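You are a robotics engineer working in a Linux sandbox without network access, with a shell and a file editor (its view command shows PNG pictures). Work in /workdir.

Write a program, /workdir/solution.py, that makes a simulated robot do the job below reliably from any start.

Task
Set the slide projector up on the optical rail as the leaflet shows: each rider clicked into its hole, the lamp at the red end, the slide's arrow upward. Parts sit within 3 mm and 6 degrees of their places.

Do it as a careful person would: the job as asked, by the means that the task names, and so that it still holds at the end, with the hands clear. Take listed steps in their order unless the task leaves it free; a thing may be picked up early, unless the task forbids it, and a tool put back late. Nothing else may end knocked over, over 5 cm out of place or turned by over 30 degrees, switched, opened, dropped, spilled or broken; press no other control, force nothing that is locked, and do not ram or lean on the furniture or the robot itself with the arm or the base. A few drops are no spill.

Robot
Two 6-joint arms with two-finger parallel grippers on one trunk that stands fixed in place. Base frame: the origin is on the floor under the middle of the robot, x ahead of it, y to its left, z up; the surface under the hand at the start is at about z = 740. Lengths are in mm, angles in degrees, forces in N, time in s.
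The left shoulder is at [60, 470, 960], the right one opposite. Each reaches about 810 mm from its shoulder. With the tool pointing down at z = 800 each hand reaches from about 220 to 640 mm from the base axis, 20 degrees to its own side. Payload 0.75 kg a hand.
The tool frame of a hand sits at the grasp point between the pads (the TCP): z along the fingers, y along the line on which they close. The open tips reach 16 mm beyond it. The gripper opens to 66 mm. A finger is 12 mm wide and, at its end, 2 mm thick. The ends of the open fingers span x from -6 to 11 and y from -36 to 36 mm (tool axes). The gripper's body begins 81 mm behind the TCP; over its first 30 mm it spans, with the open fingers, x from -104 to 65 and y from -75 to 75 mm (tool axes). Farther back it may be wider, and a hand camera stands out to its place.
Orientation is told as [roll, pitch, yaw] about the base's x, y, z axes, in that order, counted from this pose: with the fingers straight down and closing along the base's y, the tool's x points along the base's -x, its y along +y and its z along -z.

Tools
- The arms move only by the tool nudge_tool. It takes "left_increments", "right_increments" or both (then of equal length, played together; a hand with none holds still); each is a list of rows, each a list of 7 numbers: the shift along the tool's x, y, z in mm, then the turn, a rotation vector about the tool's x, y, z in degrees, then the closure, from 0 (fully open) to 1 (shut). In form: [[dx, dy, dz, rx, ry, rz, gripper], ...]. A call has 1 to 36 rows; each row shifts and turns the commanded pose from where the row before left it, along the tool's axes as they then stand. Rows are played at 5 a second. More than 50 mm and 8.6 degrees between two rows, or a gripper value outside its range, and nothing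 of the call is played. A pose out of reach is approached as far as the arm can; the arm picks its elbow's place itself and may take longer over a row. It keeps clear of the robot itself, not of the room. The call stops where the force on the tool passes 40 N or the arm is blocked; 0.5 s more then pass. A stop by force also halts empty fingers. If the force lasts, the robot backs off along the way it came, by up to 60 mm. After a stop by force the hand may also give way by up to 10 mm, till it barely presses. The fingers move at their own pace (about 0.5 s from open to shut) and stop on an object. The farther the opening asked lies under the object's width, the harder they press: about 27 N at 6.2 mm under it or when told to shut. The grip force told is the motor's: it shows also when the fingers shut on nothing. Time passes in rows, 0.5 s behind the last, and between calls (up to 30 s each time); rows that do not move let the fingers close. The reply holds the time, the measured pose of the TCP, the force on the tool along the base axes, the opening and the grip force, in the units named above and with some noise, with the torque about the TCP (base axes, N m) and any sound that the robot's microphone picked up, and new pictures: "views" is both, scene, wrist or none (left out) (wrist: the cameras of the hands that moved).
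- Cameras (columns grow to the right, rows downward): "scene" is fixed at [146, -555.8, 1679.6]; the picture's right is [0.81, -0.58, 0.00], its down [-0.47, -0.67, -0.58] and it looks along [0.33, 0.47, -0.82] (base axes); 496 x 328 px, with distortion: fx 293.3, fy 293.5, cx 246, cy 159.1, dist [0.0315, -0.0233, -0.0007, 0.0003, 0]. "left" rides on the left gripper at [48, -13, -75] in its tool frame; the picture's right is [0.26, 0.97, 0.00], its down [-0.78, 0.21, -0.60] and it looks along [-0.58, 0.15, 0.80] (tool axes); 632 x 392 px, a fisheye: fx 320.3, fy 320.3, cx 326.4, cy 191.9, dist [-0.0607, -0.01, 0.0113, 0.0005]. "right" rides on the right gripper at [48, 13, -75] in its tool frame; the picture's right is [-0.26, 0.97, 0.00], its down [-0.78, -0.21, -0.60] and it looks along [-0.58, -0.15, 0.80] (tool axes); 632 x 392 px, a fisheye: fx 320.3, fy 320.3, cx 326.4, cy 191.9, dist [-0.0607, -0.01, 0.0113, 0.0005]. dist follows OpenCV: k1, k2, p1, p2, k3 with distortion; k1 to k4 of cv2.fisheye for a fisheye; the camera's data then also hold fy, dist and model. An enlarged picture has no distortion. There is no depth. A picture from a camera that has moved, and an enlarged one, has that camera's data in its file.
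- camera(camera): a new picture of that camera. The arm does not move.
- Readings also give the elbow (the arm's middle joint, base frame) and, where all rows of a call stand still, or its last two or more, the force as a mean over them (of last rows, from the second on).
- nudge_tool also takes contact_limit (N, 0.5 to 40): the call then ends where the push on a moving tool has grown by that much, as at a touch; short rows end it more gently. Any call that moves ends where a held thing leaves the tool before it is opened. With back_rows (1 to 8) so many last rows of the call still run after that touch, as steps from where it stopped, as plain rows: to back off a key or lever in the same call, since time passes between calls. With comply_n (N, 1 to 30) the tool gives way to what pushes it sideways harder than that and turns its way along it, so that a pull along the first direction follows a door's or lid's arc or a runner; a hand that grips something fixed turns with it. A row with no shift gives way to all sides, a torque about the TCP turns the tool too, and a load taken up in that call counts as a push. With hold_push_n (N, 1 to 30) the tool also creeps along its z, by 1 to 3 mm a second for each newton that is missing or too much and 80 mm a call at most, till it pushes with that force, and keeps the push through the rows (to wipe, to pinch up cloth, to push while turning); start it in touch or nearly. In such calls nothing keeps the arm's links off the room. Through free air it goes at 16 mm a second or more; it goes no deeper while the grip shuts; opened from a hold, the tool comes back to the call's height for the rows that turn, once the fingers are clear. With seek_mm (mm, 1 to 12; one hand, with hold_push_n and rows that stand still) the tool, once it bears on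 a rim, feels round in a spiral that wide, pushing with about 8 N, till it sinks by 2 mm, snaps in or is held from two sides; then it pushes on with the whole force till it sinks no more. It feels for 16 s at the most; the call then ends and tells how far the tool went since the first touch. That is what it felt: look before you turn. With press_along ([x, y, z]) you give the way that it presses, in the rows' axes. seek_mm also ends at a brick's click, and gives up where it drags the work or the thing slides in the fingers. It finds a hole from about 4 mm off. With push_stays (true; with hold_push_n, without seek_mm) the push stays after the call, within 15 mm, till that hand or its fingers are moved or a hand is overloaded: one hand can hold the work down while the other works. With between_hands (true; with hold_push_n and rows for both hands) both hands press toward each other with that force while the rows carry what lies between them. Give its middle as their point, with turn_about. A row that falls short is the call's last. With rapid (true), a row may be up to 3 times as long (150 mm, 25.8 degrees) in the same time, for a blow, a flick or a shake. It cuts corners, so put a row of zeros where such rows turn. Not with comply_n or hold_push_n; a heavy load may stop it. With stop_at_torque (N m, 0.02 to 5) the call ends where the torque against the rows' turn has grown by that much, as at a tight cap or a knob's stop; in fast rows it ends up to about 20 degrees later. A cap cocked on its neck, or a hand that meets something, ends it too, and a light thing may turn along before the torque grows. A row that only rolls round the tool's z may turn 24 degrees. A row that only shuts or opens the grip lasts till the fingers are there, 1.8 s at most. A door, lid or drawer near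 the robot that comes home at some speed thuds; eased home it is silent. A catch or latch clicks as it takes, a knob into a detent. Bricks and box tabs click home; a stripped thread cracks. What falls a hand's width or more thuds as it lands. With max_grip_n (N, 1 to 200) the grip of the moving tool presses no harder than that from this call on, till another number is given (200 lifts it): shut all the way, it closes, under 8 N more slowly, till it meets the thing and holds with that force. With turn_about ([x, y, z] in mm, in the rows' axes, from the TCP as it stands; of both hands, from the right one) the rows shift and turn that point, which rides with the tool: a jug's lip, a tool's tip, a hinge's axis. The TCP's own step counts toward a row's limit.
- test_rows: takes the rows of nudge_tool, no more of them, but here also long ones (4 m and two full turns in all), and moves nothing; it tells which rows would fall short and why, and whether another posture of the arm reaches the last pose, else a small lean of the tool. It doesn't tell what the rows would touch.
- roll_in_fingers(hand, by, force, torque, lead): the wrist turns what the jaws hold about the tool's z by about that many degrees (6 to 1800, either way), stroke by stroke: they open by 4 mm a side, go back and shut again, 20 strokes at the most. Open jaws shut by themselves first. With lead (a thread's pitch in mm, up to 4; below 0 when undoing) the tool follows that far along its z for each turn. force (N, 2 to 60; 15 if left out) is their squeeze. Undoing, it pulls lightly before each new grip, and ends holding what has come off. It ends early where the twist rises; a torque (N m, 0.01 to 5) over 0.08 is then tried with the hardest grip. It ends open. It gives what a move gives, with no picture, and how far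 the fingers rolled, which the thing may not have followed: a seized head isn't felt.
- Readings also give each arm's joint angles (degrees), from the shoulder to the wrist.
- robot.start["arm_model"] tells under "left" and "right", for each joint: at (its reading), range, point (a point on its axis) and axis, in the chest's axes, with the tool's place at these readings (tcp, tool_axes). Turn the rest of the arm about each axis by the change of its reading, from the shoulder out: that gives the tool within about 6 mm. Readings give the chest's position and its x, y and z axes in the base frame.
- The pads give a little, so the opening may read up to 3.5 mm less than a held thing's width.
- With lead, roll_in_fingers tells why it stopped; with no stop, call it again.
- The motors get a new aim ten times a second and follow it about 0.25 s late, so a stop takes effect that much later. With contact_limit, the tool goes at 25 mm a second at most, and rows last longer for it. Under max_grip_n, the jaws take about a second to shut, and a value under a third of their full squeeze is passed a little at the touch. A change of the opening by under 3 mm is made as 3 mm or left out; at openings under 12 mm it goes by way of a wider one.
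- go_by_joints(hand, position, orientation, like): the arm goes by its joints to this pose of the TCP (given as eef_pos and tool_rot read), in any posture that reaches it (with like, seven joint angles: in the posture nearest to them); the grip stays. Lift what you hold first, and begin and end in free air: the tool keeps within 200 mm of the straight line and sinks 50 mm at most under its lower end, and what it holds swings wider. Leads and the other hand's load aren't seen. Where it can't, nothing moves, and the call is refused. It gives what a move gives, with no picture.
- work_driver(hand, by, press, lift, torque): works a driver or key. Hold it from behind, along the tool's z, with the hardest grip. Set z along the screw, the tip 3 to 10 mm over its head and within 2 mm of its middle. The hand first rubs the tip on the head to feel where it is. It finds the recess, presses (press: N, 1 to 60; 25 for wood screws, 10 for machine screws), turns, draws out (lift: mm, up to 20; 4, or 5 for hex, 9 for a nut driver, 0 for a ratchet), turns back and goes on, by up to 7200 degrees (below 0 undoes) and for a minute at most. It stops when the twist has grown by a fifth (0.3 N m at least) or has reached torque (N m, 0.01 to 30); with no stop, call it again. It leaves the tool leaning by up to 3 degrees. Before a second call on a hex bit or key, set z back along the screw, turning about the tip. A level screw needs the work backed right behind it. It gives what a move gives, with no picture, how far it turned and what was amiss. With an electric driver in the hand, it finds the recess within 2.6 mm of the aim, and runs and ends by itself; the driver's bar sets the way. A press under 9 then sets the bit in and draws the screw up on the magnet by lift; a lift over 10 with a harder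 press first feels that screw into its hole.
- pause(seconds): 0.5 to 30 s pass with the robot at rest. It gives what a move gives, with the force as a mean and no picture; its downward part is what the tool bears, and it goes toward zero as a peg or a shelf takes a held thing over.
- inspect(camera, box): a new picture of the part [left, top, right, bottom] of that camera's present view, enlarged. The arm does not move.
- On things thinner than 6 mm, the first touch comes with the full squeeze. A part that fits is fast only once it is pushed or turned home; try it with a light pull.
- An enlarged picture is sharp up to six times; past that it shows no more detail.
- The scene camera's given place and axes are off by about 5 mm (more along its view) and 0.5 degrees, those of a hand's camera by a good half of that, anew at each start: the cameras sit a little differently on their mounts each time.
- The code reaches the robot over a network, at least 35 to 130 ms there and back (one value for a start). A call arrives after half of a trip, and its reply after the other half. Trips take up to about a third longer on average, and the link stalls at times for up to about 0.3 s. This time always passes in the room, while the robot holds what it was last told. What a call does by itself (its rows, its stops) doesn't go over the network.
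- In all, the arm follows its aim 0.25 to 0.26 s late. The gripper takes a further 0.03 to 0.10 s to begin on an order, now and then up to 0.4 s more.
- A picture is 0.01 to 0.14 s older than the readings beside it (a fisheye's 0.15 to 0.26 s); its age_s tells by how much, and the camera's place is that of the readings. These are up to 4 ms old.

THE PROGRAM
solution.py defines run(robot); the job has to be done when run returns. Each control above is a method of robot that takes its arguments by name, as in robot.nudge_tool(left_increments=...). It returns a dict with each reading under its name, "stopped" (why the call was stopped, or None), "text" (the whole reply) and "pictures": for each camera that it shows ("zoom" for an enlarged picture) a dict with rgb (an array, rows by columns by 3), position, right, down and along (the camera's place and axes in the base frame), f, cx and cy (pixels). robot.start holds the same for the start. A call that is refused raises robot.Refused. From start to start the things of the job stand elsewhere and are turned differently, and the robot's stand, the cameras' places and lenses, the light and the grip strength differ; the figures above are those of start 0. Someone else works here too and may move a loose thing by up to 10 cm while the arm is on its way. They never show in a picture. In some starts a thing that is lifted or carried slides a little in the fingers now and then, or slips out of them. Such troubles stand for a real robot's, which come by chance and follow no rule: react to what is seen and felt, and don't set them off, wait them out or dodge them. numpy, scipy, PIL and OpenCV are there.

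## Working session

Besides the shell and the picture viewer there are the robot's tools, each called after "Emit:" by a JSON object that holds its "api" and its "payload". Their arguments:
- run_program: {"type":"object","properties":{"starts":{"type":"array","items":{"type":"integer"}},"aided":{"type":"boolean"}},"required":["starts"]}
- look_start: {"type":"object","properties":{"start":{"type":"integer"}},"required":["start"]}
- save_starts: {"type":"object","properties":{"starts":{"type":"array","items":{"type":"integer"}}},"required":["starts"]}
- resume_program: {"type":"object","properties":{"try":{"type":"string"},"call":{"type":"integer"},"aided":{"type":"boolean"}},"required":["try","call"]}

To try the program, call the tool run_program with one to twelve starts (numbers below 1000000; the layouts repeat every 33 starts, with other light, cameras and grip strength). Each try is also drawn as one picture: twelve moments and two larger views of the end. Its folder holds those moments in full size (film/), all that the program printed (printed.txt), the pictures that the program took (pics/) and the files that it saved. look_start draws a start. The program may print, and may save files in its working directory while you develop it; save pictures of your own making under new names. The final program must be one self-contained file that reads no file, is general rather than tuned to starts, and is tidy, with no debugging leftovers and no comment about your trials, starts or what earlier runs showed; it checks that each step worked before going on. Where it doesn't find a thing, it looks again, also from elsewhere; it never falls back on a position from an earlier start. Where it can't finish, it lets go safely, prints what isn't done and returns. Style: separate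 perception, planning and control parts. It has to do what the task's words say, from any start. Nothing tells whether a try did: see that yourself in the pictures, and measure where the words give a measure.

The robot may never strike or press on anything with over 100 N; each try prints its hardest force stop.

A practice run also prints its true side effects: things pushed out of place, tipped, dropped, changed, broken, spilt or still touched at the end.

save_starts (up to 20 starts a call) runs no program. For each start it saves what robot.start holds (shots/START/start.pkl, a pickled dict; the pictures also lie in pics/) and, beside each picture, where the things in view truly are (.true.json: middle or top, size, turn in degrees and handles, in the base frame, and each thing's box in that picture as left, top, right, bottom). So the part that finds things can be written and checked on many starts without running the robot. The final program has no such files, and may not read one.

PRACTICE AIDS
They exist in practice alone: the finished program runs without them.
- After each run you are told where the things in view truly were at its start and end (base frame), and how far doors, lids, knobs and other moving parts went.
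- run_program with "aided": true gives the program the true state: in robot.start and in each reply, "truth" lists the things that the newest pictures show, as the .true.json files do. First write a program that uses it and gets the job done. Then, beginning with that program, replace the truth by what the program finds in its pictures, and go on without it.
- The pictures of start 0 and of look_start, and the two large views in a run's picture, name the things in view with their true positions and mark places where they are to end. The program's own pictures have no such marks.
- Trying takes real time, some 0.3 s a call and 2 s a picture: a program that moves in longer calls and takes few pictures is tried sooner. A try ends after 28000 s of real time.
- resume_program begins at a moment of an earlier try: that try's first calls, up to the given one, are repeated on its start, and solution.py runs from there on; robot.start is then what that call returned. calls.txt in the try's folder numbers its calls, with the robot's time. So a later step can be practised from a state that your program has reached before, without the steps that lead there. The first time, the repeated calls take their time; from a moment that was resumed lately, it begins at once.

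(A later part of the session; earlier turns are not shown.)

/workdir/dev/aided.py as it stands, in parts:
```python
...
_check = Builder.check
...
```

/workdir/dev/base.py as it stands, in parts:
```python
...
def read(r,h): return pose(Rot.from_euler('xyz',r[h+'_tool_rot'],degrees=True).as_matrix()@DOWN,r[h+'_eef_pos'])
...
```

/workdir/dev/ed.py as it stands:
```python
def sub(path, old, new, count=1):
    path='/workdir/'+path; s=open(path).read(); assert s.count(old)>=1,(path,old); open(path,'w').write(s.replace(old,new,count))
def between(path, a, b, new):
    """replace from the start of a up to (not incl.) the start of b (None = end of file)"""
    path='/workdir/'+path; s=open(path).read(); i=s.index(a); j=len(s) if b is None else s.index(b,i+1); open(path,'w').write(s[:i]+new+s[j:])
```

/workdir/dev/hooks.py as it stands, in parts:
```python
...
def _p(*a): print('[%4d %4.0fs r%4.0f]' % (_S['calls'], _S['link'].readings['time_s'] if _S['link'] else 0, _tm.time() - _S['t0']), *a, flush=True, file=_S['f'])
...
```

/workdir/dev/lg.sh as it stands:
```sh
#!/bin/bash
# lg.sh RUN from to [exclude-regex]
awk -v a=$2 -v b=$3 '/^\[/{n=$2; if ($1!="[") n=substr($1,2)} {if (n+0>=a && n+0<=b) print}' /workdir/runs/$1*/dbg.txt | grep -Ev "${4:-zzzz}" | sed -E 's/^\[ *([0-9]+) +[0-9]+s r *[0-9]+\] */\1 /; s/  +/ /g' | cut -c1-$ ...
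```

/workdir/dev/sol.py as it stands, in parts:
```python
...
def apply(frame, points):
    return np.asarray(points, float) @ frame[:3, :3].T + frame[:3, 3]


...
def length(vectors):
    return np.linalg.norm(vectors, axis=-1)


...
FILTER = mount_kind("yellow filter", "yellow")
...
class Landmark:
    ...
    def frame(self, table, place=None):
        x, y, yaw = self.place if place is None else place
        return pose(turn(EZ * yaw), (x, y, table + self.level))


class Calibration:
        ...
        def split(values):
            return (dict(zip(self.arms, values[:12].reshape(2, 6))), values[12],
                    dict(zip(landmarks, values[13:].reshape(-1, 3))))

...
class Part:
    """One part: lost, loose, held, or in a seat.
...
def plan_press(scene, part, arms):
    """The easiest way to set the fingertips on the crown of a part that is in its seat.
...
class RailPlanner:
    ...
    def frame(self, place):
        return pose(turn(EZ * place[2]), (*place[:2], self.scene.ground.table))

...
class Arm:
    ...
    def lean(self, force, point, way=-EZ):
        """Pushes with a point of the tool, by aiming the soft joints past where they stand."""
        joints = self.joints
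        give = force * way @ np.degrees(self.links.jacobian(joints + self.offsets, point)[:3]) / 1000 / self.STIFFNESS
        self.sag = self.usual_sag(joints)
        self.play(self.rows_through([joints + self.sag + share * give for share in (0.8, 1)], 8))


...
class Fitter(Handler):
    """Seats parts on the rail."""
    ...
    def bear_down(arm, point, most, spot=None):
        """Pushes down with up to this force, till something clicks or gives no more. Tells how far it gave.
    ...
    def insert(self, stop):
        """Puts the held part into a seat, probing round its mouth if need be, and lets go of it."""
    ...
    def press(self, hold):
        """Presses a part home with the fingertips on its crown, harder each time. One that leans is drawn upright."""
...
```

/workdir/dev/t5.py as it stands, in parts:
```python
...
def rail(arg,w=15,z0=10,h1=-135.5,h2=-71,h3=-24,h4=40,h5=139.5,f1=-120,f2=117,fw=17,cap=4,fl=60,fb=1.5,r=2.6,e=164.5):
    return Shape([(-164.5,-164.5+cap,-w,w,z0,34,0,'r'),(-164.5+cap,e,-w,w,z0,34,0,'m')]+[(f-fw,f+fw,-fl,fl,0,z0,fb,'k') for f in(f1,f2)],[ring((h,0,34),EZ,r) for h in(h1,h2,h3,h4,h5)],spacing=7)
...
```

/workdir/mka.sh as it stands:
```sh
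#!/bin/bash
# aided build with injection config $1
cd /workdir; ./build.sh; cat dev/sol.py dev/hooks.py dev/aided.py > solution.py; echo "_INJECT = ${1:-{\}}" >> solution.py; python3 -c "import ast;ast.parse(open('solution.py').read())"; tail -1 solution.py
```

```bash
cd /workdir; cat > tmp/p2.py <<'E'
import sys; sys.path.insert(0,'/workdir/dev')
from ed import *
between('dev/aided.py',"        part = next(p for p in self.scene.parts if p.kind is FILTER)","    return _check(self)",'''        part = next(p for p in self.scene.parts if p.kind.name == job[1])
        if part.seat:
            way, old = self.scene.rail.frame[:3, :3] @ [job[2], job[3], -1], Fitter.bear_down
            def shove(arm, point, most, spot):
                for f in (8, 14, 18, 22, 25):
                    if length((apply(arm.pose, point) - spot)[:2]) < 7: arm.lean(f, point, way)
                arm.lean(2, point)
            Fitter.bear_down = staticmethod(shove); _p('INJECT', job)
            try: self.fitter.press(plan_press(self.scene, part, self.arms))
            finally: Fitter.bear_down = staticmethod(old); part.presses = 0
''')
between('dev/aided.py',"    for name, d, t, f in st:\n        if name[:3] == 'rid'","    return r\nBuilder.build","")
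E
python3 tmp/p2.py
./mka.sh "{0:[('tilt','lamp',.5,0)],1:[('tilt','lamp',-.5,0)],2:[('tilt','slide',-.45,0)],3:[('tilt','blue lens',.45,0)],4:[('tilt','screen',-.4,0)],5:[('tilt','red lens',0,.45)],6:[('tilt','lamp',0,-.5)]}"
```

```text
_INJECT = {0:[('tilt','lamp',.5,0)],1:[('tilt','lamp',-.5,0)],2:[('tilt','slide',-.45,0)],3:[('tilt','blue lens',.45,0)],4:[('tilt','screen',-.4,0)],5:[('tilt','red lens',0,.45)],6:[('tilt','lamp',0,-.5)]}
```

Emit:
{"api": "run_program", "payload": {"starts": [231,232,233,234,235,236,237,190,194,197,172,188], "aided": true}}

```text
start 231: the program ran to its end; ended at 860 s after 698 calls; force stops 0; side effects: none; picture: runs/029_start231/film.png
truly, at the start (base frame, mm): optical rail middle [425.0, -17.0, 757.0], turned -151.0 degrees; green lamp house middle [451.0, 409.0, 776.0], turned 137.0 degrees; black mount holder middle [584.0, 272.0, 787.0], turned -85.0 degrees; black mount holder middle [578.0, 347.0, 787.0], turned -85.0 degrees; black mount holder middle [572.0, -329.0, 787.0], turned -92.0 degrees; white screen middle [552.0, -484.0, 805.0], turned -92.0 degrees; yellow filter middle [571.0, 426.0, 774.0], turned -85.0 degrees; blue condenser lens middle [377.0, -477.0, 774.0], turned -92.0 degrees; orange arrow slide middle [380.0, -397.0, 774.0], turned -92.0 degrees; red projection lens middle [530.0, -403.0, 774.0], turned -92.0 degrees; grey rider middle [407.0, 201.0, 763.0], turned -172.0 degrees; grey rider middle [546.0, 208.0, 763.0], turned 41.0 degrees; grey rider middle [402.0, 266.0, 768.0], turned -153.0 degrees; grey rider middle [378.0, -188.0, 759.0], turned -62.0 degrees; grey rider middle [505.0, -295.0, 768.0], turned -161.0 degrees; left optics parts board middle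 [478.0, 338.0, 753.0], turned -85.0 degrees
truly, at the end (base frame, mm): optical rail middle [359.0, -97.0, 757.0], turned -91.0 degrees; green lamp house middle [362.0, 36.0, 826.0], turned -91.0 degrees; black mount holder middle [359.0, -79.0, 818.0], turned -91.0 degrees; black mount holder middle [361.0, -27.0, 818.0], turned -91.0 degrees; black mount holder middle [358.0, -142.0, 818.0], turned -91.0 degrees; white screen middle [357.0, -240.0, 836.0], turned -90.0 degrees; yellow filter middle [361.0, 16.0, 847.0], turned -92.0 degrees; blue condenser lens middle [361.0, -26.0, 847.0], turned -91.0 degrees; orange arrow slide middle [359.0, -78.0, 847.0], turned -91.0 degrees; red projection lens middle [359.0, -142.0, 847.0], turned -91.0 degrees; grey rider middle [360.0, -27.0, 781.0], turned 89.0 degrees; grey rider middle [359.0, -79.0, 781.0], turned -92.0 degrees; grey rider middle [362.0, 38.0, 781.0], turned -91.0 degrees; grey rider middle [356.0, -240.0, 781.0], turned -91.0 degrees; grey rider middle [358.0, -142.0, 781.0], turned -91.0 degrees; right optics parts board middle [472.0, -401.0, 753.0], turned -92.0 degrees
END 14 fil1 [ 0.5 -0.3  0. ] t1 hol2 [-0.5  0.6  0. ] t1 len2 [-1.5  0.5  0. ] t1 rid2 [-0.5 -0.4  0. ] t1 hol3 [-0.5 -0.4  0. ] t1 sli3 [-1.5 -0.4  0. ] t1 rid3 [-0.5 -0.4  0. ] t1 scr5 [-0.5  0.9  0. ] t1 rid5 [-0.5 -0.1  0. ] t1
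The projector is set up.
troubles 0 calls 698

start 232: the program ran to its end; ended at 923 s after 722 calls; force stops 0; side effects: none; picture: runs/029_start232/film.png
truly, at the start (base frame, mm): optical rail middle [422.0, 2.0, 757.0], turned 164.0 degrees; green lamp house middle [309.0, 575.0, 768.0], turned 0.0 degrees; black mount holder middle [538.0, 267.0, 787.0], turned -90.0 degrees; black mount holder middle [538.0, 342.0, 787.0], turned -90.0 degrees; black mount holder middle [553.0, -249.0, 787.0], turned -90.0 degrees; white screen middle [539.0, -404.0, 805.0], turned -90.0 degrees; yellow filter middle [538.0, 422.0, 774.0], turned -90.0 degrees; blue condenser lens middle [364.0, -405.0, 774.0], turned -90.0 degrees; orange arrow slide middle [363.0, -325.0, 774.0], turned -90.0 degrees; red projection lens middle [513.0, -324.0, 774.0], turned -90.0 degrees; grey rider middle [280.0, 189.0, 759.0], turned 12.0 degrees; grey rider middle [483.0, 223.0, 768.0], turned -115.0 degrees; grey rider middle [371.0, 280.0, 768.0], turned -113.0 degrees; grey rider middle [277.0, -139.0, 759.0], turned -159.0 degrees; grey rider middle [402.0, -173.0, 759.0], turned 64.0 degrees; left optics parts board middle [438.0, 341.0, 753.0], turned -90.0 degrees
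truly, at the end (base frame, mm): optical rail middle [356.0, -36.0, 757.0], turned -90.0 degrees; green lamp house middle [357.0, 98.0, 826.0], turned -90.0 degrees; black mount holder middle [356.0, -18.0, 818.0], turned -90.0 degrees; black mount holder middle [356.0, 34.0, 818.0], turned -90.0 degrees; black mount holder middle [356.0, -80.0, 818.0], turned -90.0 degrees; white screen middle [355.0, -179.0, 836.0], turned -90.0 degrees; yellow filter middle [357.0, 78.0, 847.0], turned -90.0 degrees; blue condenser lens middle [356.0, 34.0, 847.0], turned -90.0 degrees; orange arrow slide middle [356.0, -18.0, 847.0], turned -90.0 degrees; red projection lens middle [357.0, -79.0, 847.0], turned -90.0 degrees; grey rider middle [356.0, -18.0, 781.0], turned 90.0 degrees; grey rider middle [356.0, 34.0, 781.0], turned -90.0 degrees; grey rider middle [357.0, 99.0, 781.0], turned -90.0 degrees; grey rider middle [356.0, -81.0, 781.0], turned -89.0 degrees; grey rider middle [355.0, -179.0, 781.0], turned 90.0 degrees; left optics parts board middle [442.0, 339.0, 753.0], turned -90.0 degrees
END 14 fil1 [-0.5  0.4  0. ] t2 hol2 [-0.5 -0.4  0. ] t1 len2 [-0.5 -0.4  0. ] t1 rid2 [-0.5 -0.4  0. ] t1 hol4 [-1.5  0.3  0. ] t1 len4 [-2.5  1.2  0. ] t1 rid4 [-0.5  0.3  0. ] t1
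The projector is set up.
troubles 0 calls 722

start 233: the program ran to its end; ended at 984 s after 764 calls; force stops 0; side effects: none; picture: runs/029_start233/film.png
truly, at the start (base frame, mm): optical rail middle [486.0, -28.0, 757.0], turned 82.0 degrees; green lamp house middle [446.0, 555.0, 767.0], turned 70.0 degrees; black mount holder middle [603.0, 217.0, 787.0], turned -90.0 degrees; black mount holder middle [603.0, 292.0, 787.0], turned -90.0 degrees; black mount holder middle [622.0, -308.0, 787.0], turned -92.0 degrees; white screen middle [602.0, -462.0, 805.0], turned -92.0 degrees; yellow filter middle [603.0, 372.0, 774.0], turned -90.0 degrees; blue condenser lens middle [427.0, -456.0, 774.0], turned -92.0 degrees; orange arrow slide middle [430.0, -376.0, 774.0], turned -92.0 degrees; red projection lens middle [580.0, -382.0, 774.0], turned -92.0 degrees; grey rider middle [344.0, 193.0, 768.0], turned -25.0 degrees; grey rider middle [443.0, 299.0, 768.0], turned 176.0 degrees; grey rider middle [319.0, 357.0, 763.0], turned 99.0 degrees; grey rider middle [346.0, -297.0, 763.0], turned 40.0 degrees; grey rider middle [454.0, -253.0, 765.0], turned 176.0 degrees; left optics parts board middle [503.0, 292.0, 753.0], turned -90.0 degrees
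truly, at the end (base frame, mm): optical rail middle [399.0, -96.0, 757.0], turned -89.0 degrees; green lamp house middle [397.0, 37.0, 826.0], turned -90.0 degrees; black mount holder middle [398.0, -78.0, 818.0], turned -90.0 degrees; black mount holder middle [398.0, -27.0, 818.0], turned -90.0 degrees; black mount holder middle [399.0, -142.0, 818.0], turned -89.0 degrees; white screen middle [400.0, -240.0, 836.0], turned -89.0 degrees; yellow filter middle [397.0, 17.0, 848.0], turned -90.0 degrees; blue condenser lens middle [398.0, -26.0, 847.0], turned -90.0 degrees; orange arrow slide middle [398.0, -77.0, 847.0], turned -90.0 degrees; red projection lens middle [400.0, -142.0, 847.0], turned -89.0 degrees; grey rider middle [397.0, 38.0, 781.0], turned -89.0 degrees; grey rider middle [398.0, -27.0, 781.0], turned 91.0 degrees; grey rider middle [398.0, -79.0, 781.0], turned -90.0 degrees; grey rider middle [400.0, -240.0, 781.0], turned 90.0 degrees; grey rider middle [399.0, -142.0, 781.0], turned -89.0 degrees; right optics parts board middle [522.0, -379.0, 753.0], turned -92.0 degrees
END 14 fil1 [ 0.5 -0.7  1. ] t1 hol3 [-0.5 -0.8 -0. ] t1 sli3 [-1.5 -0.8 -0. ] t1 rid3 [ 0.5 -0.8 -0. ] t1
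The projector is set up.
troubles 0 calls 764

start 234: the program ran to its end; ended at 1047 s after 806 calls; force stops 0; side effects: none; picture: runs/029_start234/film.png
truly, at the start (base frame, mm): optical rail middle [476.0, -41.0, 757.0], turned -86.0 degrees; green lamp house middle [742.0, 440.0, 767.0], turned 46.0 degrees; black mount holder middle [542.0, 210.0, 787.0], turned -93.0 degrees; black mount holder middle [546.0, 285.0, 787.0], turned -93.0 degrees; black mount holder middle [553.0, -277.0, 787.0], turned -90.0 degrees; white screen middle [538.0, -432.0, 805.0], turned -90.0 degrees; yellow filter middle [550.0, 365.0, 774.0], turned -93.0 degrees; blue condenser lens middle [363.0, -432.0, 774.0], turned -90.0 degrees; orange arrow slide middle [363.0, -352.0, 774.0], turned -90.0 degrees; red projection lens middle [513.0, -352.0, 774.0], turned -90.0 degrees; grey rider middle [268.0, 149.0, 756.0], turned 51.0 degrees; grey rider middle [397.0, 232.0, 768.0], turned -61.0 degrees; grey rider middle [325.0, 307.0, 768.0], turned -116.0 degrees; grey rider middle [326.0, -154.0, 759.0], turned -156.0 degrees; grey rider middle [461.0, -300.0, 768.0], turned 51.0 degrees; left optics parts board middle [446.0, 290.0, 753.0], turned -93.0 degrees
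truly, at the end (base frame, mm): optical rail middle [350.0, -67.0, 757.0], turned -89.0 degrees; green lamp house middle [348.0, 67.0, 826.0], turned -89.0 degrees; black mount holder middle [350.0, -49.0, 818.0], turned -88.0 degrees; black mount holder middle [349.0, 2.0, 818.0], turned -89.0 degrees; black mount holder middle [351.0, -112.0, 818.0], turned -89.0 degrees; white screen middle [352.0, -210.0, 836.0], turned -89.0 degrees; yellow filter middle [348.0, 47.0, 847.0], turned -89.0 degrees; blue condenser lens middle [349.0, 2.0, 847.0], turned -89.0 degrees; orange arrow slide middle [350.0, -48.0, 847.0], turned -88.0 degrees; red projection lens middle [351.0, -112.0, 847.0], turned -89.0 degrees; grey rider middle [350.0, -49.0, 781.0], turned 92.0 degrees; grey rider middle [349.0, 68.0, 781.0], turned -89.0 degrees; grey rider middle [349.0, 3.0, 781.0], turned -89.0 degrees; grey rider middle [351.0, -112.0, 781.0], turned -89.0 degrees; grey rider middle [352.0, -210.0, 781.0], turned 90.0 degrees; right optics parts board middle [452.0, -352.0, 753.0], turned -89.0 degrees
Trying again: the fingers did not close right on the lamp.
END 14 hol2 [ 0.5 -0.2 -0. ] t1 len2 [ 0.5 -0.2 -0. ] t1 rid2 [-0.5 -0.2 -0. ] t1 hol3 [-0.5  0.2 -0. ] t1 sli3 [-1.5  0.2 -0. ] t1 rid3 [-0.5  0.2 -0. ] t1
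The projector is set up.
troubles 1 calls 806

start 235: the program ran to its end; ended at 1093 s after 840 calls; force stops 1, the hardest at 43 N; side effects: none; picture: runs/029_start235/film.png
truly, at the start (base frame, mm): optical rail middle [429.0, -72.0, 757.0], turned 12.0 degrees; green lamp house middle [536.0, 461.0, 767.0], turned -13.0 degrees; black mount holder middle [553.0, 217.0, 787.0], turned -90.0 degrees; black mount holder middle [553.0, 292.0, 787.0], turned -90.0 degrees; black mount holder middle [585.0, -323.0, 787.0], turned -93.0 degrees; white screen middle [563.0, -477.0, 805.0], turned -93.0 degrees; yellow filter middle [553.0, 372.0, 774.0], turned -90.0 degrees; blue condenser lens middle [388.0, -469.0, 774.0], turned -93.0 degrees; orange arrow slide middle [392.0, -389.0, 774.0], turned -93.0 degrees; red projection lens middle [542.0, -396.0, 774.0], turned -93.0 degrees; grey rider middle [301.0, 157.0, 763.0], turned 112.0 degrees; grey rider middle [401.0, 175.0, 768.0], turned 115.0 degrees; grey rider middle [306.0, 271.0, 768.0], turned -54.0 degrees; grey rider middle [335.0, -334.0, 768.0], turned 39.0 degrees; grey rider middle [460.0, -277.0, 768.0], turned 57.0 degrees; left optics parts board middle [453.0, 292.0, 753.0], turned -90.0 degrees
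truly, at the end (base frame, mm): optical rail middle [356.0, -102.0, 757.0], turned -90.0 degrees; green lamp house middle [356.0, 32.0, 827.0], turned -92.0 degrees; black mount holder middle [356.0, -85.0, 818.0], turned -90.0 degrees; black mount holder middle [357.0, -33.0, 818.0], turned -91.0 degrees; black mount holder middle [356.0, -148.0, 818.0], turned -90.0 degrees; white screen middle [355.0, -244.0, 836.0], turned -90.0 degrees; yellow filter middle [355.0, 13.0, 848.0], turned -92.0 degrees; blue condenser lens middle [357.0, -32.0, 847.0], turned -91.0 degrees; orange arrow slide middle [356.0, -84.0, 847.0], turned -90.0 degrees; red projection lens middle [356.0, -147.0, 847.0], turned -90.0 degrees; grey rider middle [356.0, -85.0, 781.0], turned 91.0 degrees; grey rider middle [357.0, 32.0, 782.0], turned 89.0 degrees; grey rider middle [356.0, -33.0, 781.0], turned -91.0 degrees; grey rider middle [355.0, -245.0, 781.0], turned 90.0 degrees; grey rider middle [355.0, -148.0, 781.0], turned 90.0 degrees; right optics parts board middle [482.0, -392.0, 753.0], turned -93.0 degrees
Trying again: the right arm fell short of its aim: stopped in row 2 (right hand): the force on the tool passed its limit at 43 N (the readings are from after the stop); the commanded pose is now the measured one.
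Trying again: the rider at station 2 is not in its seat.
Trying again: the right arm fell short of its aim: stopped in row 10 (right hand): the held thing left the tool; the commanded pose is now the measured one.
END 14 hou1 [-0.5 -0.9  1. ] t1 fil1 [-1.5 -1.8  1. ] t2 rid1 [0.5 0.1 1. ] t1 scr5 [-1.5 -0.1  0. ] t1 rid5 [-0.5 -0.   0. ] t1
The projector is set up.
troubles 3 calls 840

start 236: the program ran to its end; ended at 916 s after 706 calls; force stops 0; side effects: none; picture: runs/029_start236/film.png
truly, at the start (base frame, mm): optical rail middle [425.0, 4.0, 757.0], turned -91.0 degrees; green lamp house middle [357.0, 420.0, 784.0], turned -90.0 degrees; black mount holder middle [537.0, 299.0, 787.0], turned -97.0 degrees; black mount holder middle [547.0, 374.0, 787.0], turned -97.0 degrees; black mount holder middle [553.0, -227.0, 787.0], turned -90.0 degrees; white screen middle [538.0, -382.0, 805.0], turned -90.0 degrees; yellow filter middle [557.0, 453.0, 774.0], turned -97.0 degrees; blue condenser lens middle [363.0, -382.0, 774.0], turned -90.0 degrees; orange arrow slide middle [363.0, -302.0, 774.0], turned -90.0 degrees; red projection lens middle [513.0, -302.0, 774.0], turned -90.0 degrees; grey rider middle [302.0, 158.0, 759.0], turned -51.0 degrees; grey rider middle [383.0, 302.0, 768.0], turned -85.0 degrees; grey rider middle [309.0, 350.0, 768.0], turned -14.0 degrees; grey rider middle [289.0, -130.0, 759.0], turned 99.0 degrees; grey rider middle [454.0, -245.0, 768.0], turned -101.0 degrees; left optics parts board middle [448.0, 386.0, 753.0], turned -97.0 degrees
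truly, at the end (base frame, mm): optical rail middle [348.0, -19.0, 757.0], turned -91.0 degrees; green lamp house middle [349.0, 114.0, 826.0], turned -90.0 degrees; black mount holder middle [348.0, 50.0, 818.0], turned -91.0 degrees; black mount holder middle [348.0, -2.0, 818.0], turned -90.0 degrees; black mount holder middle [348.0, -65.0, 818.0], turned -91.0 degrees; white screen middle [347.0, -163.0, 836.0], turned -91.0 degrees; yellow filter middle [349.0, 95.0, 847.0], turned -90.0 degrees; blue condenser lens middle [348.0, 50.0, 847.0], turned -91.0 degrees; orange arrow slide middle [348.0, -2.0, 847.0], turned -90.0 degrees; red projection lens middle [348.0, -65.0, 847.0], turned -91.0 degrees; grey rider middle [349.0, 50.0, 781.0], turned -91.0 degrees; grey rider middle [349.0, 115.0, 781.0], turned -91.0 degrees; grey rider middle [348.0, -2.0, 781.0], turned 90.0 degrees; grey rider middle [346.0, -163.0, 781.0], turned 89.0 degrees; grey rider middle [348.0, -65.0, 781.0], turned -91.0 degrees; left optics parts board middle [445.0, 388.0, 753.0], turned -97.0 degrees
END 14 fil1 [-0.5 -0.3  0. ] t1
The projector is set up.
troubles 0 calls 706

start 237: the program ran to its end; ended at 1010 s after 742 calls; force stops 0; side effects: none; picture: runs/029_start237/film.png
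truly, at the start (base frame, mm): optical rail middle [551.0, -36.0, 757.0], turned -100.0 degrees; green lamp house middle [474.0, 403.0, 795.0], turned -150.0 degrees; black mount holder middle [579.0, 216.0, 787.0], turned -93.0 degrees; black mount holder middle [582.0, 291.0, 787.0], turned -93.0 degrees; black mount holder middle [600.0, -291.0, 787.0], turned -92.0 degrees; white screen middle [580.0, -446.0, 805.0], turned -92.0 degrees; yellow filter middle [586.0, 371.0, 774.0], turned -93.0 degrees; blue condenser lens middle [406.0, -441.0, 774.0], turned -92.0 degrees; orange arrow slide middle [408.0, -361.0, 774.0], turned -92.0 degrees; red projection lens middle [558.0, -365.0, 774.0], turned -92.0 degrees; grey rider middle [323.0, 197.0, 765.0], turned 85.0 degrees; grey rider middle [509.0, 240.0, 768.0], turned 19.0 degrees; grey rider middle [423.0, 293.0, 768.0], turned 3.0 degrees; grey rider middle [403.0, -189.0, 759.0], turned -16.0 degrees; grey rider middle [521.0, -292.0, 768.0], turned -74.0 degrees; left optics parts board middle [483.0, 295.0, 753.0], turned -93.0 degrees
truly, at the end (base frame, mm): optical rail middle [396.0, -73.0, 757.0], turned -89.0 degrees; green lamp house middle [393.0, 61.0, 826.0], turned -89.0 degrees; black mount holder middle [395.0, -3.0, 818.0], turned -90.0 degrees; black mount holder middle [395.0, -55.0, 818.0], turned -89.0 degrees; black mount holder middle [397.0, -118.0, 818.0], turned -89.0 degrees; white screen middle [398.0, -216.0, 836.0], turned -89.0 degrees; yellow filter middle [393.0, 41.0, 847.0], turned -89.0 degrees; blue condenser lens middle [395.0, -3.0, 847.0], turned -90.0 degrees; orange arrow slide middle [396.0, -55.0, 847.0], turned -89.0 degrees; red projection lens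 middle [397.0, -118.0, 847.0], turned -89.0 degrees; grey rider middle [395.0, -3.0, 781.0], turned 91.0 degrees; grey rider middle [395.0, -55.0, 781.0], turned -90.0 degrees; grey rider middle [394.0, 62.0, 781.0], turned 91.0 degrees; grey rider middle [398.0, -216.0, 781.0], turned -90.0 degrees; grey rider middle [396.0, -118.0, 781.0], turned -89.0 degrees; right optics parts board middle [500.0, -363.0, 753.0], turned -92.0 degrees
Trying again: the fingers did not close right on the rider.
Trying again: the rider is not where it was.
Trying again: the left arm fell short of its aim: stopped in row 2 (left hand): the held thing left the tool; the commanded pose is now the measured one.
END 14 hou1 [-0.5 -1.1 -0. ] t1 fil1 [-0.5 -1.4 -0. ] t1 rid1 [-0.5 -0.1 -0. ] t1
The projector is set up.
troubles 3 calls 742

start 190: the program ran to its end; ended at 960 s after 713 calls; force stops 1, the hardest at 40 N; side effects: none; picture: runs/029_start190/film.png
truly, at the start (base frame, mm): optical rail middle [471.0, 64.0, 757.0], turned 160.0 degrees; green lamp house middle [360.0, 487.0, 770.0], turned 88.0 degrees; black mount holder middle [590.0, 253.0, 787.0], turned -92.0 degrees; black mount holder middle [592.0, 328.0, 787.0], turned -92.0 degrees; black mount holder middle [603.0, -227.0, 787.0], turned -90.0 degrees; white screen middle [588.0, -382.0, 805.0], turned -90.0 degrees; yellow filter middle [595.0, 407.0, 774.0], turned -92.0 degrees; blue condenser lens middle [413.0, -382.0, 774.0], turned -90.0 degrees; orange arrow slide middle [413.0, -302.0, 774.0], turned -90.0 degrees; red projection lens middle [563.0, -302.0, 774.0], turned -90.0 degrees; grey rider middle [389.0, 228.0, 768.0], turned 56.0 degrees; grey rider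 middle [510.0, 270.0, 768.0], turned 141.0 degrees; grey rider middle [329.0, 393.0, 763.0], turned -108.0 degrees; grey rider middle [369.0, -147.0, 759.0], turned 65.0 degrees; grey rider middle [480.0, -231.0, 768.0], turned 19.0 degrees; left optics parts board middle [493.0, 331.0, 753.0], turned -92.0 degrees
truly, at the end (base frame, mm): optical rail middle [386.0, -14.0, 757.0], turned -91.0 degrees; green lamp house middle [388.0, 120.0, 827.0], turned -93.0 degrees; black mount holder middle [387.0, 55.0, 818.0], turned -91.0 degrees; black mount holder middle [387.0, 3.0, 818.0], turned -91.0 degrees; black mount holder middle [385.0, -60.0, 818.0], turned -91.0 degrees; white screen middle [383.0, -158.0, 836.0], turned -90.0 degrees; yellow filter middle [387.0, 101.0, 848.0], turned -93.0 degrees; blue condenser lens middle [387.0, 55.0, 847.0], turned -91.0 degrees; orange arrow slide middle [387.0, 2.0, 847.0], turned -91.0 degrees; red projection lens middle [386.0, -60.0, 847.0], turned -91.0 degrees; grey rider middle [388.0, 120.0, 782.0], turned 88.0 degrees; grey rider middle [387.0, 55.0, 781.0], turned 89.0 degrees; grey rider middle [386.0, 3.0, 781.0], turned 90.0 degrees; grey rider middle [385.0, -60.0, 781.0], turned 89.0 degrees; grey rider middle [383.0, -158.0, 781.0], turned 90.0 degrees; left optics parts board middle [497.0, 330.0, 753.0], turned -93.0 degrees
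Trying again: the left arm fell short of its aim: stopped in row 4 (left hand): the force on the tool passed its limit at 40 N (the readings are from after the stop); the commanded pose is now the measured one.
END 14 hou1 [-0.5 -0.4  1. ] t1 fil1 [-1.5 -1.   1. ] t2 rid1 [ 0.5 -0.4  1. ] t1 sli3 [1.5 0.7 0. ] t0
The projector is set up.
troubles 1 calls 713

start 194: the program ran to its end; ended at 1071 s after 792 calls; force stops 0; side effects: none; picture: runs/029_start194/film.png
truly, at the start (base frame, mm): optical rail middle [474.0, -94.0, 757.0], turned 173.0 degrees; green lamp house middle [467.0, 287.0, 776.0], turned 79.0 degrees; black mount holder middle [592.0, 146.0, 787.0], turned -93.0 degrees; black mount holder middle [596.0, 221.0, 787.0], turned -93.0 degrees; black mount holder middle [603.0, -327.0, 787.0], turned -90.0 degrees; white screen middle [588.0, -482.0, 805.0], turned -90.0 degrees; yellow filter middle [600.0, 301.0, 774.0], turned -93.0 degrees; blue condenser lens middle [413.0, -482.0, 774.0], turned -90.0 degrees; orange arrow slide middle [413.0, -402.0, 774.0], turned -90.0 degrees; red projection lens middle [563.0, -402.0, 774.0], turned -90.0 degrees; grey rider middle [388.0, 92.0, 763.0], turned 29.0 degrees; grey rider middle [498.0, 51.0, 759.0], turned -129.0 degrees; grey rider middle [350.0, 184.0, 768.0], turned 152.0 degrees; grey rider middle [318.0, -357.0, 759.0], turned 91.0 degrees; grey rider middle [496.0, -288.0, 768.0], turned -143.0 degrees; left optics parts board middle [496.0, 226.0, 753.0], turned -93.0 degrees
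truly, at the end (base frame, mm): optical rail middle [396.0, -117.0, 757.0], turned -89.0 degrees; green lamp house middle [395.0, 17.0, 826.0], turned -89.0 degrees; black mount holder middle [395.0, -98.0, 819.0], turned -91.0 degrees; black mount holder middle [395.0, -47.0, 818.0], turned -90.0 degrees; black mount holder middle [397.0, -161.0, 818.0], turned -90.0 degrees; white screen middle [398.0, -260.0, 836.0], turned -89.0 degrees; yellow filter middle [395.0, -3.0, 847.0], turned -90.0 degrees; blue condenser lens middle [395.0, -47.0, 847.0], turned -91.0 degrees; orange arrow slide middle [395.0, -98.0, 848.0], turned -91.0 degrees; red projection lens middle [397.0, -161.0, 847.0], turned -90.0 degrees; grey rider middle [398.0, -260.0, 781.0], turned 92.0 degrees; grey rider middle [395.0, 18.0, 781.0], turned -89.0 degrees; grey rider middle [396.0, -47.0, 781.0], turned 90.0 degrees; grey rider middle [396.0, -99.0, 782.0], turned 89.0 degrees; grey rider middle [397.0, -162.0, 781.0], turned -90.0 degrees; right optics parts board middle [507.0, -401.0, 753.0], turned -90.0 degrees
END 14 fil1 [-0.5  0.2 -0. ] t1 hol2 [-0.5 -0.3 -0. ] t1 len2 [-0.5 -0.3 -0. ] t1 rid2 [-0.5  0.7 -0. ] t1 hol3 [-1.5 -0.8  1. ] t1 sli3 [-1.5 -0.8  1. ] t1 rid3 [-0.5  0.2  1. ] t1 hol4 [-1.5  0.5 -0. ] t1 len4 [-1.5  0.5 -0. ] t1 rid4 [-0.5  0.5 -0. ] t1
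The projector is set up.
troubles 0 calls 792

start 197: the program ran to its end; ended at 1096 s after 801 calls; force stops 0; side effects: none; picture: runs/029_start197/film.png
truly, at the start (base frame, mm): optical rail middle [496.0, -35.0, 757.0], turned -93.0 degrees; green lamp house middle [352.0, 535.0, 767.0], turned 118.0 degrees; black mount holder middle [603.0, 217.0, 787.0], turned -90.0 degrees; black mount holder middle [603.0, 292.0, 787.0], turned -90.0 degrees; black mount holder middle [592.0, -288.0, 787.0], turned -89.0 degrees; white screen middle [581.0, -443.0, 805.0], turned -89.0 degrees; yellow filter middle [603.0, 372.0, 774.0], turned -90.0 degrees; blue condenser lens middle [406.0, -448.0, 774.0], turned -89.0 degrees; orange arrow slide middle [404.0, -368.0, 774.0], turned -89.0 degrees; red projection lens middle [554.0, -364.0, 774.0], turned -89.0 degrees; grey rider middle [362.0, 120.0, 759.0], turned -11.0 degrees; grey rider middle [529.0, 236.0, 768.0], turned -13.0 degrees; grey rider middle [322.0, 256.0, 763.0], turned 9.0 degrees; grey rider middle [370.0, -163.0, 759.0], turned -172.0 degrees; grey rider middle [440.0, -269.0, 768.0], turned 97.0 degrees; left optics parts board middle [503.0, 292.0, 753.0], turned -90.0 degrees
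truly, at the end (base frame, mm): optical rail middle [388.0, -77.0, 757.0], turned -89.0 degrees; green lamp house middle [386.0, 57.0, 826.0], turned -90.0 degrees; black mount holder middle [387.0, -59.0, 818.0], turned -90.0 degrees; black mount holder middle [387.0, -7.0, 818.0], turned -90.0 degrees; black mount holder middle [389.0, -122.0, 818.0], turned -89.0 degrees; white screen middle [391.0, -220.0, 836.0], turned -89.0 degrees; yellow filter middle [386.0, 37.0, 847.0], turned -90.0 degrees; blue condenser lens middle [387.0, -7.0, 847.0], turned -90.0 degrees; orange arrow slide middle [387.0, -59.0, 847.0], turned -90.0 degrees; red projection lens middle [389.0, -122.0, 847.0], turned -89.0 degrees; grey rider middle [386.0, 58.0, 781.0], turned -89.0 degrees; grey rider middle [388.0, -59.0, 781.0], turned -90.0 degrees; grey rider middle [387.0, -7.0, 781.0], turned 91.0 degrees; grey rider middle [390.0, -220.0, 781.0], turned 91.0 degrees; grey rider middle [389.0, -122.0, 781.0], turned 92.0 degrees; right optics parts board middle [496.0, -365.0, 753.0], turned -89.0 degrees
Trying again: the lamp does not sit in the fingers as it should.
Trying again: the lamp does not sit in the fingers as it should.
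Trying again: the lamp at station 1 is not in its seat.
Trying again: the lamp does not sit in the fingers as it should.
END 14 fil1 [-0.5 -0.3 -0. ] t1 hol3 [-0.5 -0.7 -0. ] t1 sli3 [-0.5 -0.7 -0. ] t1 rid3 [-0.5  0.3 -0. ] t1
The projector is set up.
troubles 4 calls 801

start 172: the program ran to its end; ended at 848 s after 663 calls; force stops 0; side effects: none; picture: runs/029_start172/film.png
truly, at the start (base frame, mm): optical rail middle [504.0, -81.0, 757.0], turned -69.0 degrees; green lamp house middle [396.0, 420.0, 771.0], turned 90.0 degrees; black mount holder middle [574.0, 188.0, 787.0], turned -90.0 degrees; black mount holder middle [574.0, 263.0, 787.0], turned -90.0 degrees; black mount holder middle [603.0, -327.0, 787.0], turned -90.0 degrees; white screen middle [588.0, -482.0, 805.0], turned -90.0 degrees; yellow filter middle [574.0, 343.0, 774.0], turned -90.0 degrees; blue condenser lens middle [413.0, -482.0, 774.0], turned -90.0 degrees; orange arrow slide middle [413.0, -402.0, 774.0], turned -90.0 degrees; red projection lens middle [563.0, -402.0, 774.0], turned -90.0 degrees; grey rider middle [350.0, 69.0, 759.0], turned -154.0 degrees; grey rider middle [418.0, 162.0, 768.0], turned 14.0 degrees; grey rider middle [324.0, 272.0, 768.0], turned -15.0 degrees; grey rider middle [331.0, -304.0, 763.0], turned -76.0 degrees; grey rider middle [518.0, -328.0, 768.0], turned -60.0 degrees; left optics parts board middle [474.0, 263.0, 753.0], turned -90.0 degrees
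truly, at the end (base frame, mm): optical rail middle [393.0, -117.0, 757.0], turned -89.0 degrees; green lamp house middle [391.0, 16.0, 826.0], turned -90.0 degrees; black mount holder middle [392.0, -48.0, 818.0], turned -89.0 degrees; black mount holder middle [392.0, -100.0, 818.0], turned -89.0 degrees; black mount holder middle [393.0, -162.0, 818.0], turned -89.0 degrees; white screen middle [395.0, -261.0, 836.0], turned -89.0 degrees; yellow filter middle [391.0, -4.0, 847.0], turned -90.0 degrees; blue condenser lens middle [391.0, -48.0, 847.0], turned -89.0 degrees; orange arrow slide middle [392.0, -100.0, 847.0], turned -89.0 degrees; red projection lens middle [394.0, -162.0, 847.0], turned -89.0 degrees; grey rider middle [391.0, 17.0, 781.0], turned -89.0 degrees; grey rider middle [392.0, -48.0, 781.0], turned 91.0 degrees; grey rider middle [392.0, -100.0, 781.0], turned 91.0 degrees; grey rider middle [393.0, -163.0, 781.0], turned 92.0 degrees; grey rider middle [395.0, -261.0, 781.0], turned -89.0 degrees; right optics parts board middle [504.0, -402.0, 753.0], turned -90.0 degrees
END 14 hol3 [ 0.5 -0.8 -0. ] t1 sli3 [ 0.5 -0.8 -0. ] t1 rid3 [ 0.5 -0.8 -0. ] t1 hol4 [-0.5 -0.6 -0. ] t1 len4 [-0.5  0.4 -0. ] t1 rid4 [ 0.5 -0.7 -0. ] t1
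The projector is set up.
troubles 0 calls 663

start 188: the program ran to its end; ended at 1182 s after 874 calls; force stops 0; side effects: none; picture: runs/029_start188/film.png
truly, at the start (base frame, mm): optical rail middle [539.0, 40.0, 757.0], turned -132.0 degrees; green lamp house middle [768.0, 321.0, 767.0], turned -161.0 degrees; black mount holder middle [640.0, 274.0, 787.0], turned -93.0 degrees; black mount holder middle [645.0, 349.0, 787.0], turned -93.0 degrees; black mount holder middle [653.0, -227.0, 787.0], turned -90.0 degrees; white screen middle [638.0, -382.0, 805.0], turned -90.0 degrees; yellow filter middle [650.0, 428.0, 774.0], turned -93.0 degrees; blue condenser lens middle [463.0, -382.0, 774.0], turned -90.0 degrees; orange arrow slide middle [463.0, -302.0, 774.0], turned -90.0 degrees; red projection lens middle [613.0, -302.0, 774.0], turned -90.0 degrees; grey rider middle [364.0, 346.0, 759.0], turned -6.0 degrees; grey rider middle [475.0, 278.0, 768.0], turned 61.0 degrees; grey rider middle [390.0, 439.0, 765.0], turned 112.0 degrees; grey rider middle [435.0, -156.0, 763.0], turned -108.0 degrees; grey rider middle [565.0, -219.0, 768.0], turned 39.0 degrees; left optics parts board middle [545.0, 355.0, 753.0], turned -93.0 degrees
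truly, at the end (base frame, mm): optical rail middle [427.0, -13.0, 757.0], turned -88.0 degrees; green lamp house middle [423.0, 120.0, 826.0], turned -89.0 degrees; black mount holder middle [426.0, 4.0, 818.0], turned 92.0 degrees; black mount holder middle [425.0, 56.0, 818.0], turned -89.0 degrees; black mount holder middle [428.0, -59.0, 818.0], turned -89.0 degrees; white screen middle [431.0, -156.0, 836.0], turned -88.0 degrees; yellow filter middle [424.0, 100.0, 847.0], turned -89.0 degrees; blue condenser lens middle [425.0, 57.0, 847.0], turned -89.0 degrees; orange arrow slide middle [427.0, 5.0, 847.0], turned -88.0 degrees; red projection lens middle [429.0, -58.0, 847.0], turned -89.0 degrees; grey rider middle [425.0, 56.0, 781.0], turned -88.0 degrees; grey rider middle [423.0, 121.0, 781.0], turned 92.0 degrees; grey rider middle [426.0, 4.0, 781.0], turned -88.0 degrees; grey rider middle [428.0, -59.0, 781.0], turned 92.0 degrees; grey rider middle [431.0, -157.0, 781.0], turned 91.0 degrees; left optics parts board middle [550.0, 353.0, 753.0], turned -94.0 degrees
Trying again: the fingers did not close right on the yellow filter.
END 14
The projector is set up.
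troubles 1 calls 874
```

```bash
cd /workdir; cp dev/sol.py solution.py; for d in runs/029*; do echo == $d; python3 - $d <<'E'
import sys,re
L=open(sys.argv[1]+'/dbg.txt').read().split('\n')
prev=None
for i,l in enumerate(L):
    if '] press' in l:
        st=re.search(r'station (\d)',l)[1]
        def tr(t): 
            m=re.findall(r'(\w+)%s (\[.*?\]) t(\d+)'%st,t); return ' '.join('t'+x[2] for x in m if x[0]=='rid') or 't0'
        b=[x for x in L[:i] if 'TRUE' in x][-1]; bs=[x for x in L[:i] if 'SEATED' in x and 'station '+st in x][-1]
        a=next(x for x in L[i:] if 'TRUE' in x); as_=next(x for x in L[i:] if 'SEATED' in x); c=next(x for x in L[i:] if 'column' in x)
        print(l[1:5],'INJ' if 'INJECT' in L[i-1] else '',l[25:].split(' q ')[0].replace('at station ','').replace('pinch ','p'),'|',tr(b),bs.split('gap')[1][4:] if 'rider' in l else '',c.split('lean')[1],'->',tr(a),as_.split('gap')[1][4:] if 'rider' in l else '')
    if '  audit' in l and ('LEANS' in l or 'LOST' in l):
        print(l[1:5],'   ',[x for x in L[:i] if 'column' in x][-1][19:],'LOST'*('LOST' in l))
E
done
```

```text
== runs/029_start172
== runs/029_start188
== runs/029_start190
 244  rider 3 gap 0.7 left p2 slant 11 | t2   lean [-2.3 -1.5]  [-1.9 -1.3] sup 0.90 -> t0 4  lean [-0.4  0.1]
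 263  rider 3 gap -0.4 left p2 slant 11 | t0 4  lean [-0.4  0.1]  [-0.4  0.2] sup 0.93 -> t0 4  lean [-0.6  0.1]
 279  rider 3 gap -0.4 left p2 slant 11 | t0 4  lean [-0.6  0.1]  [-0.4  0.1] sup 0.92 -> t0  clicked lean [-0.1 -0.6]
== runs/029_start194
== runs/029_start197
 308  rider 4 gap 0.0 right p2 slant 11 | t1  clicked lean [ 0.8 -1.1]  [ 0.6 -1.1] sup 0.92 -> t0  clicked lean [ 0.  -0.1]
== runs/029_start231
 237  rider 3 gap 0.3 right p2 slant 11 | t2   lean [-1.5 -1.4]  [-1.2 -1.5] sup 0.96 -> t1  clicked lean [ 0.2 -1.1]
 664 INJ lamp 1 gap -0.2 left p12 slant 11 | t0   [0.  0.1] sup 0.84 -> t0 
== runs/029_start232
 691 INJ lamp 1 gap -0.2 left p12 slant 11 | t0   [-0.9 -0.3] sup 0.74 -> t0 
== runs/029_start233
 267  rider 3 gap 0.8 right p2 slant 11 | t2   lean [-0.9 -1.3]  [-1.8 -1.8] sup 0.93 -> t1  clicked lean [ 0.7 -0.8]
 606  yellow filter 1 gap 8.4 left p16 slant 11 | t0   [-1.5 -0.2] sup 0.83 -> t0 
 734 INJ slide 3 gap 1.2 right p16 slant 11 | t1   [-1.  -0.3] sup 0.77 -> t1 
== runs/029_start234
 196  rider 2 gap 0.0 left p2 slant 11 | t2  clicked lean [-2.1 -0.5]  [-2.1 -0.3] sup 0.91 -> t0  clicked lean [-0.4  0.3]
 773 INJ blue lens 2 gap 1.1 left p16 slant 11 | t0   [0.1 0. ] sup 0.78 -> t1 
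== runs/029_start235
 361  rider 5 gap 0.0 right p2 slant 11 | t1  clicked lean [-0.2 -1.6]  [ 0.1 -1.5] sup 0.91 -> t0  clicked lean [ 0.  -0.2]
 810 INJ screen 5 gap -0.4 right p2 slant 11 | t1   [-0.6 -0.1] sup 0.91 -> t1 
== runs/029_start236
 240  rider 3 gap 0.0 left p2 slant 11 | t1  clicked lean [-1.5 -0.4]  [-1.5 -1.1] sup 0.88 -> t0  clicked lean [-0.3 -0.3]
 674 INJ red lens 4 gap 1.3 right p16 slant 11 | t0   [ 0.3 -0. ] sup 0.86 -> t0 
== runs/029_start237
 239  rider 2 gap 0.0 left p2 slant 11 | t1  clicked lean [-1.4 -0.6]  [-1.2 -0.7] sup 0.95 -> t0  clicked lean [-0.1  0.3]
 709 INJ lamp 1 gap -0.0 left p12 slant 11 | t0   [-0.2 -0.1] sup 0.80 -> t1 
```

```bash
cd /workdir; W=150 dev/lg.sh 029_start190 228 296 'travel|inch z7[89]|inch z8|fingers|match' | cut -c1-150; for s in 190 235; do grep 'TRUE' runs/029_start$s/dbg.txt | sed -E 's/^\[ *([0-9]+)[^]]*\] TRUE ([a-z ]+[0-9]|END).*(rid1 \[[^]]*\] t[0-9]).*/\1 \2 \3/' | grep -v TRUE | head -4; done
```

```text
230 inch z779.1 [ 0.5 -0.6 0.6] F [-2. 1.7 0.8]
231 inch z778.7 [ 0.1 -0.1 -0.5] F [-5.2 5.8 0.2]
232 inch z773.7 [ 0.2 -0.9 0.9] F [-5.8 6.2 1.8]
233 inch z770.3 [ 0.5 -1.4 0.9] F [ 4.3 -4.4 3.5]
233 offer IN [ 0.5 -1.4 7.4] F [ 4.3 -4.4 3.5] spot [ 0.5 -1.4 7.4]
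234 lean 13 [387.4 2.1 769.9] F [ 3.5 -5.1 7.6]
235 lean 22 [387.7 2.1 767.5] F [ 5.9 -8.1 18. ]
236 lean 29 [387.8 2.7 766.2] F [ 6.2 -7.1 25.1]
237 lean 29 [388.1 3.7 764.5] F [ 2.6 -4.8 25.9]
238 lean 29 [388.2 3.7 763.6] F [ 5.3 -6.4 27.9]
239 lean 30 [388.5 3.8 763.3] F [ 3.9 -5.5 27.3]
240 lean 2 [388.4 3.8 763.2] F [ 2.1 -2.7 2.8]
240 home True [ 1.2 0.3 -0.6] F [ 2.1 -2.7 2.8]
243 PUT rider [387.5 3.8 783. ] tilt 3 rider at station 3 [ 0.4 0.3 0. 1.6 -2.1 0.7] gap 0.7
243 SEATED rider at station 3 gap 0.7 lean [-2.3 -1.5]
244 TRUE rider at station 3 3 rid2 [ 0.5 -0.4 0. ] t1 rid3 [ 0.5 -0.3 1. ] t2
244 press rider at station 3 gap 0.7 left pinch 2 slant 11 q [55 47 64 1 58 -4]
248 column 3 lean [-1.9 -1.3] sup 0.90
254 heard: snap
255 lean 14 [ 0.2 -1.4] [394.2 -4.5 804.3] F [ 2.7 -1.7 10.5]
256 lean 24 [ 0.2 -2.5] [394.3 -4. 803.7] F [ 0.9 1.7 21.8]
257 lean 33 [ 0.1 -4.2] [394.6 -4.8 803.1] F [ 5.3 -5.1 31.9]
258 lean 33 [-0.2 -3.1] [394.6 -4.9 803.1] F [ 4.4 -2.5 37. ]
259 lean 2 [394.4 -4.7 803.6] F [-0.5 1.5 1.1]
262 PUT rider [387.7 3.5 781.9] tilt 0 rider at station 3 [ 0.3 0.3 0. -0. -0.2 0.6] gap -0.4
262 SEATED rider at station 3 gap -0.4 lean [-0.4 0.1]
263 TRUE rider at station 3 3 rid2 [ 0.5 -0.4 0. ] t1
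263 press rider at station 3 gap -0.4 left pinch 2 slant 11 q [ 59 48 62 -10 64 62]
265 column 3 lean [-0.4 0.2] sup 0.93
272 lean 16 [-0.3 -0.1] [387.8 4.2 803.2] F [ 2.9 -1. 16.3]
273 lean 27 [-0.6 -0.5] [387.8 4.1 803.1] F [ 3.4 -2.3 26.1]
274 lean 37 [-0.8 -0.5] [388. 4.2 803. ] F [ 5.4 -5.5 37.7]
275 lean 2 [387.8 4.2 803.3] F [-2.5 3.2 0.7]
278 PUT rider [387.4 3.4 781.8] tilt 0 rider at station 3 [ 0.1 0.1 0. -0.4 -0.2 0.6] gap -0.4
278 SEATED rider at station 3 gap -0.4 lean [-0.6 0.1]
279 TRUE rider at station 3 3
279 press rider at station 3 gap -0.4 left pinch 2 slant 11 q [ 59 48 62 -10 64 62]
281 column 3 lean [-0.4 0.1] sup 0.92
288 lean 16 [-0.4 0.4] [387.9 2.9 803.2] F [ 5.3 -6.2 14.5]
289 lean 27 [-0.8 0.8] [388. 3.3 803.2] F [ 5.7 -6.2 26. ]
290 lean 37 [-1.2 0.5] [388. 3.3 802.7] F [ 7.8 -8.3 35.9]
291 STOP stopped in row 4 (left hand): the force on the tool passed its limit at 40 N (the readings ('left', [56.8, 47.2, 0.0, 63.0, -5.5, 63.9, 62.3]
292 TROUBLE the left arm fell short of its aim: stopped in row 4 (left hand): the force on the tool passed its limit at 40 N (the readings are from af
294 plan rider [ 480.6 -230.5 769.1] 0.1 right pinch 1 slant 8 q [ 33 40 84 -9 58 109] -> rider at station 4 right pinch 1 slant 8 q [54 42 76 -7 57 5
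294 plan rider [ 527. -512.4 760.1] 0.1 right pinch 1 slant 7 q [-4 35 95 -5 43 29] -> rider at station 4 right pinch 1 slant 7 q [54 42 76 -7 57 58]
333 rider at station 4 rid1 [ 0.5 -0.1  1. ] t2
367 rider at station 5 rid1 [ 0.5 -0.4  1. ] t2
403 lamp at station 1 rid1 [ 0.5 -0.4  1. ] t1
438 holder at station 2 rid1 [ 0.5 -0.4  1. ] t1
252 rider at station 2 rid1 [0.5 0.  1. ] t2
290 rider at station 3 rid1 [0.5 0.3 1. ] t2
324 rider at station 4 rid1 [0.5 0.4 1. ] t2
361 rider at station 5 rid1 [ 0.5 -0.2  1. ] t2
```

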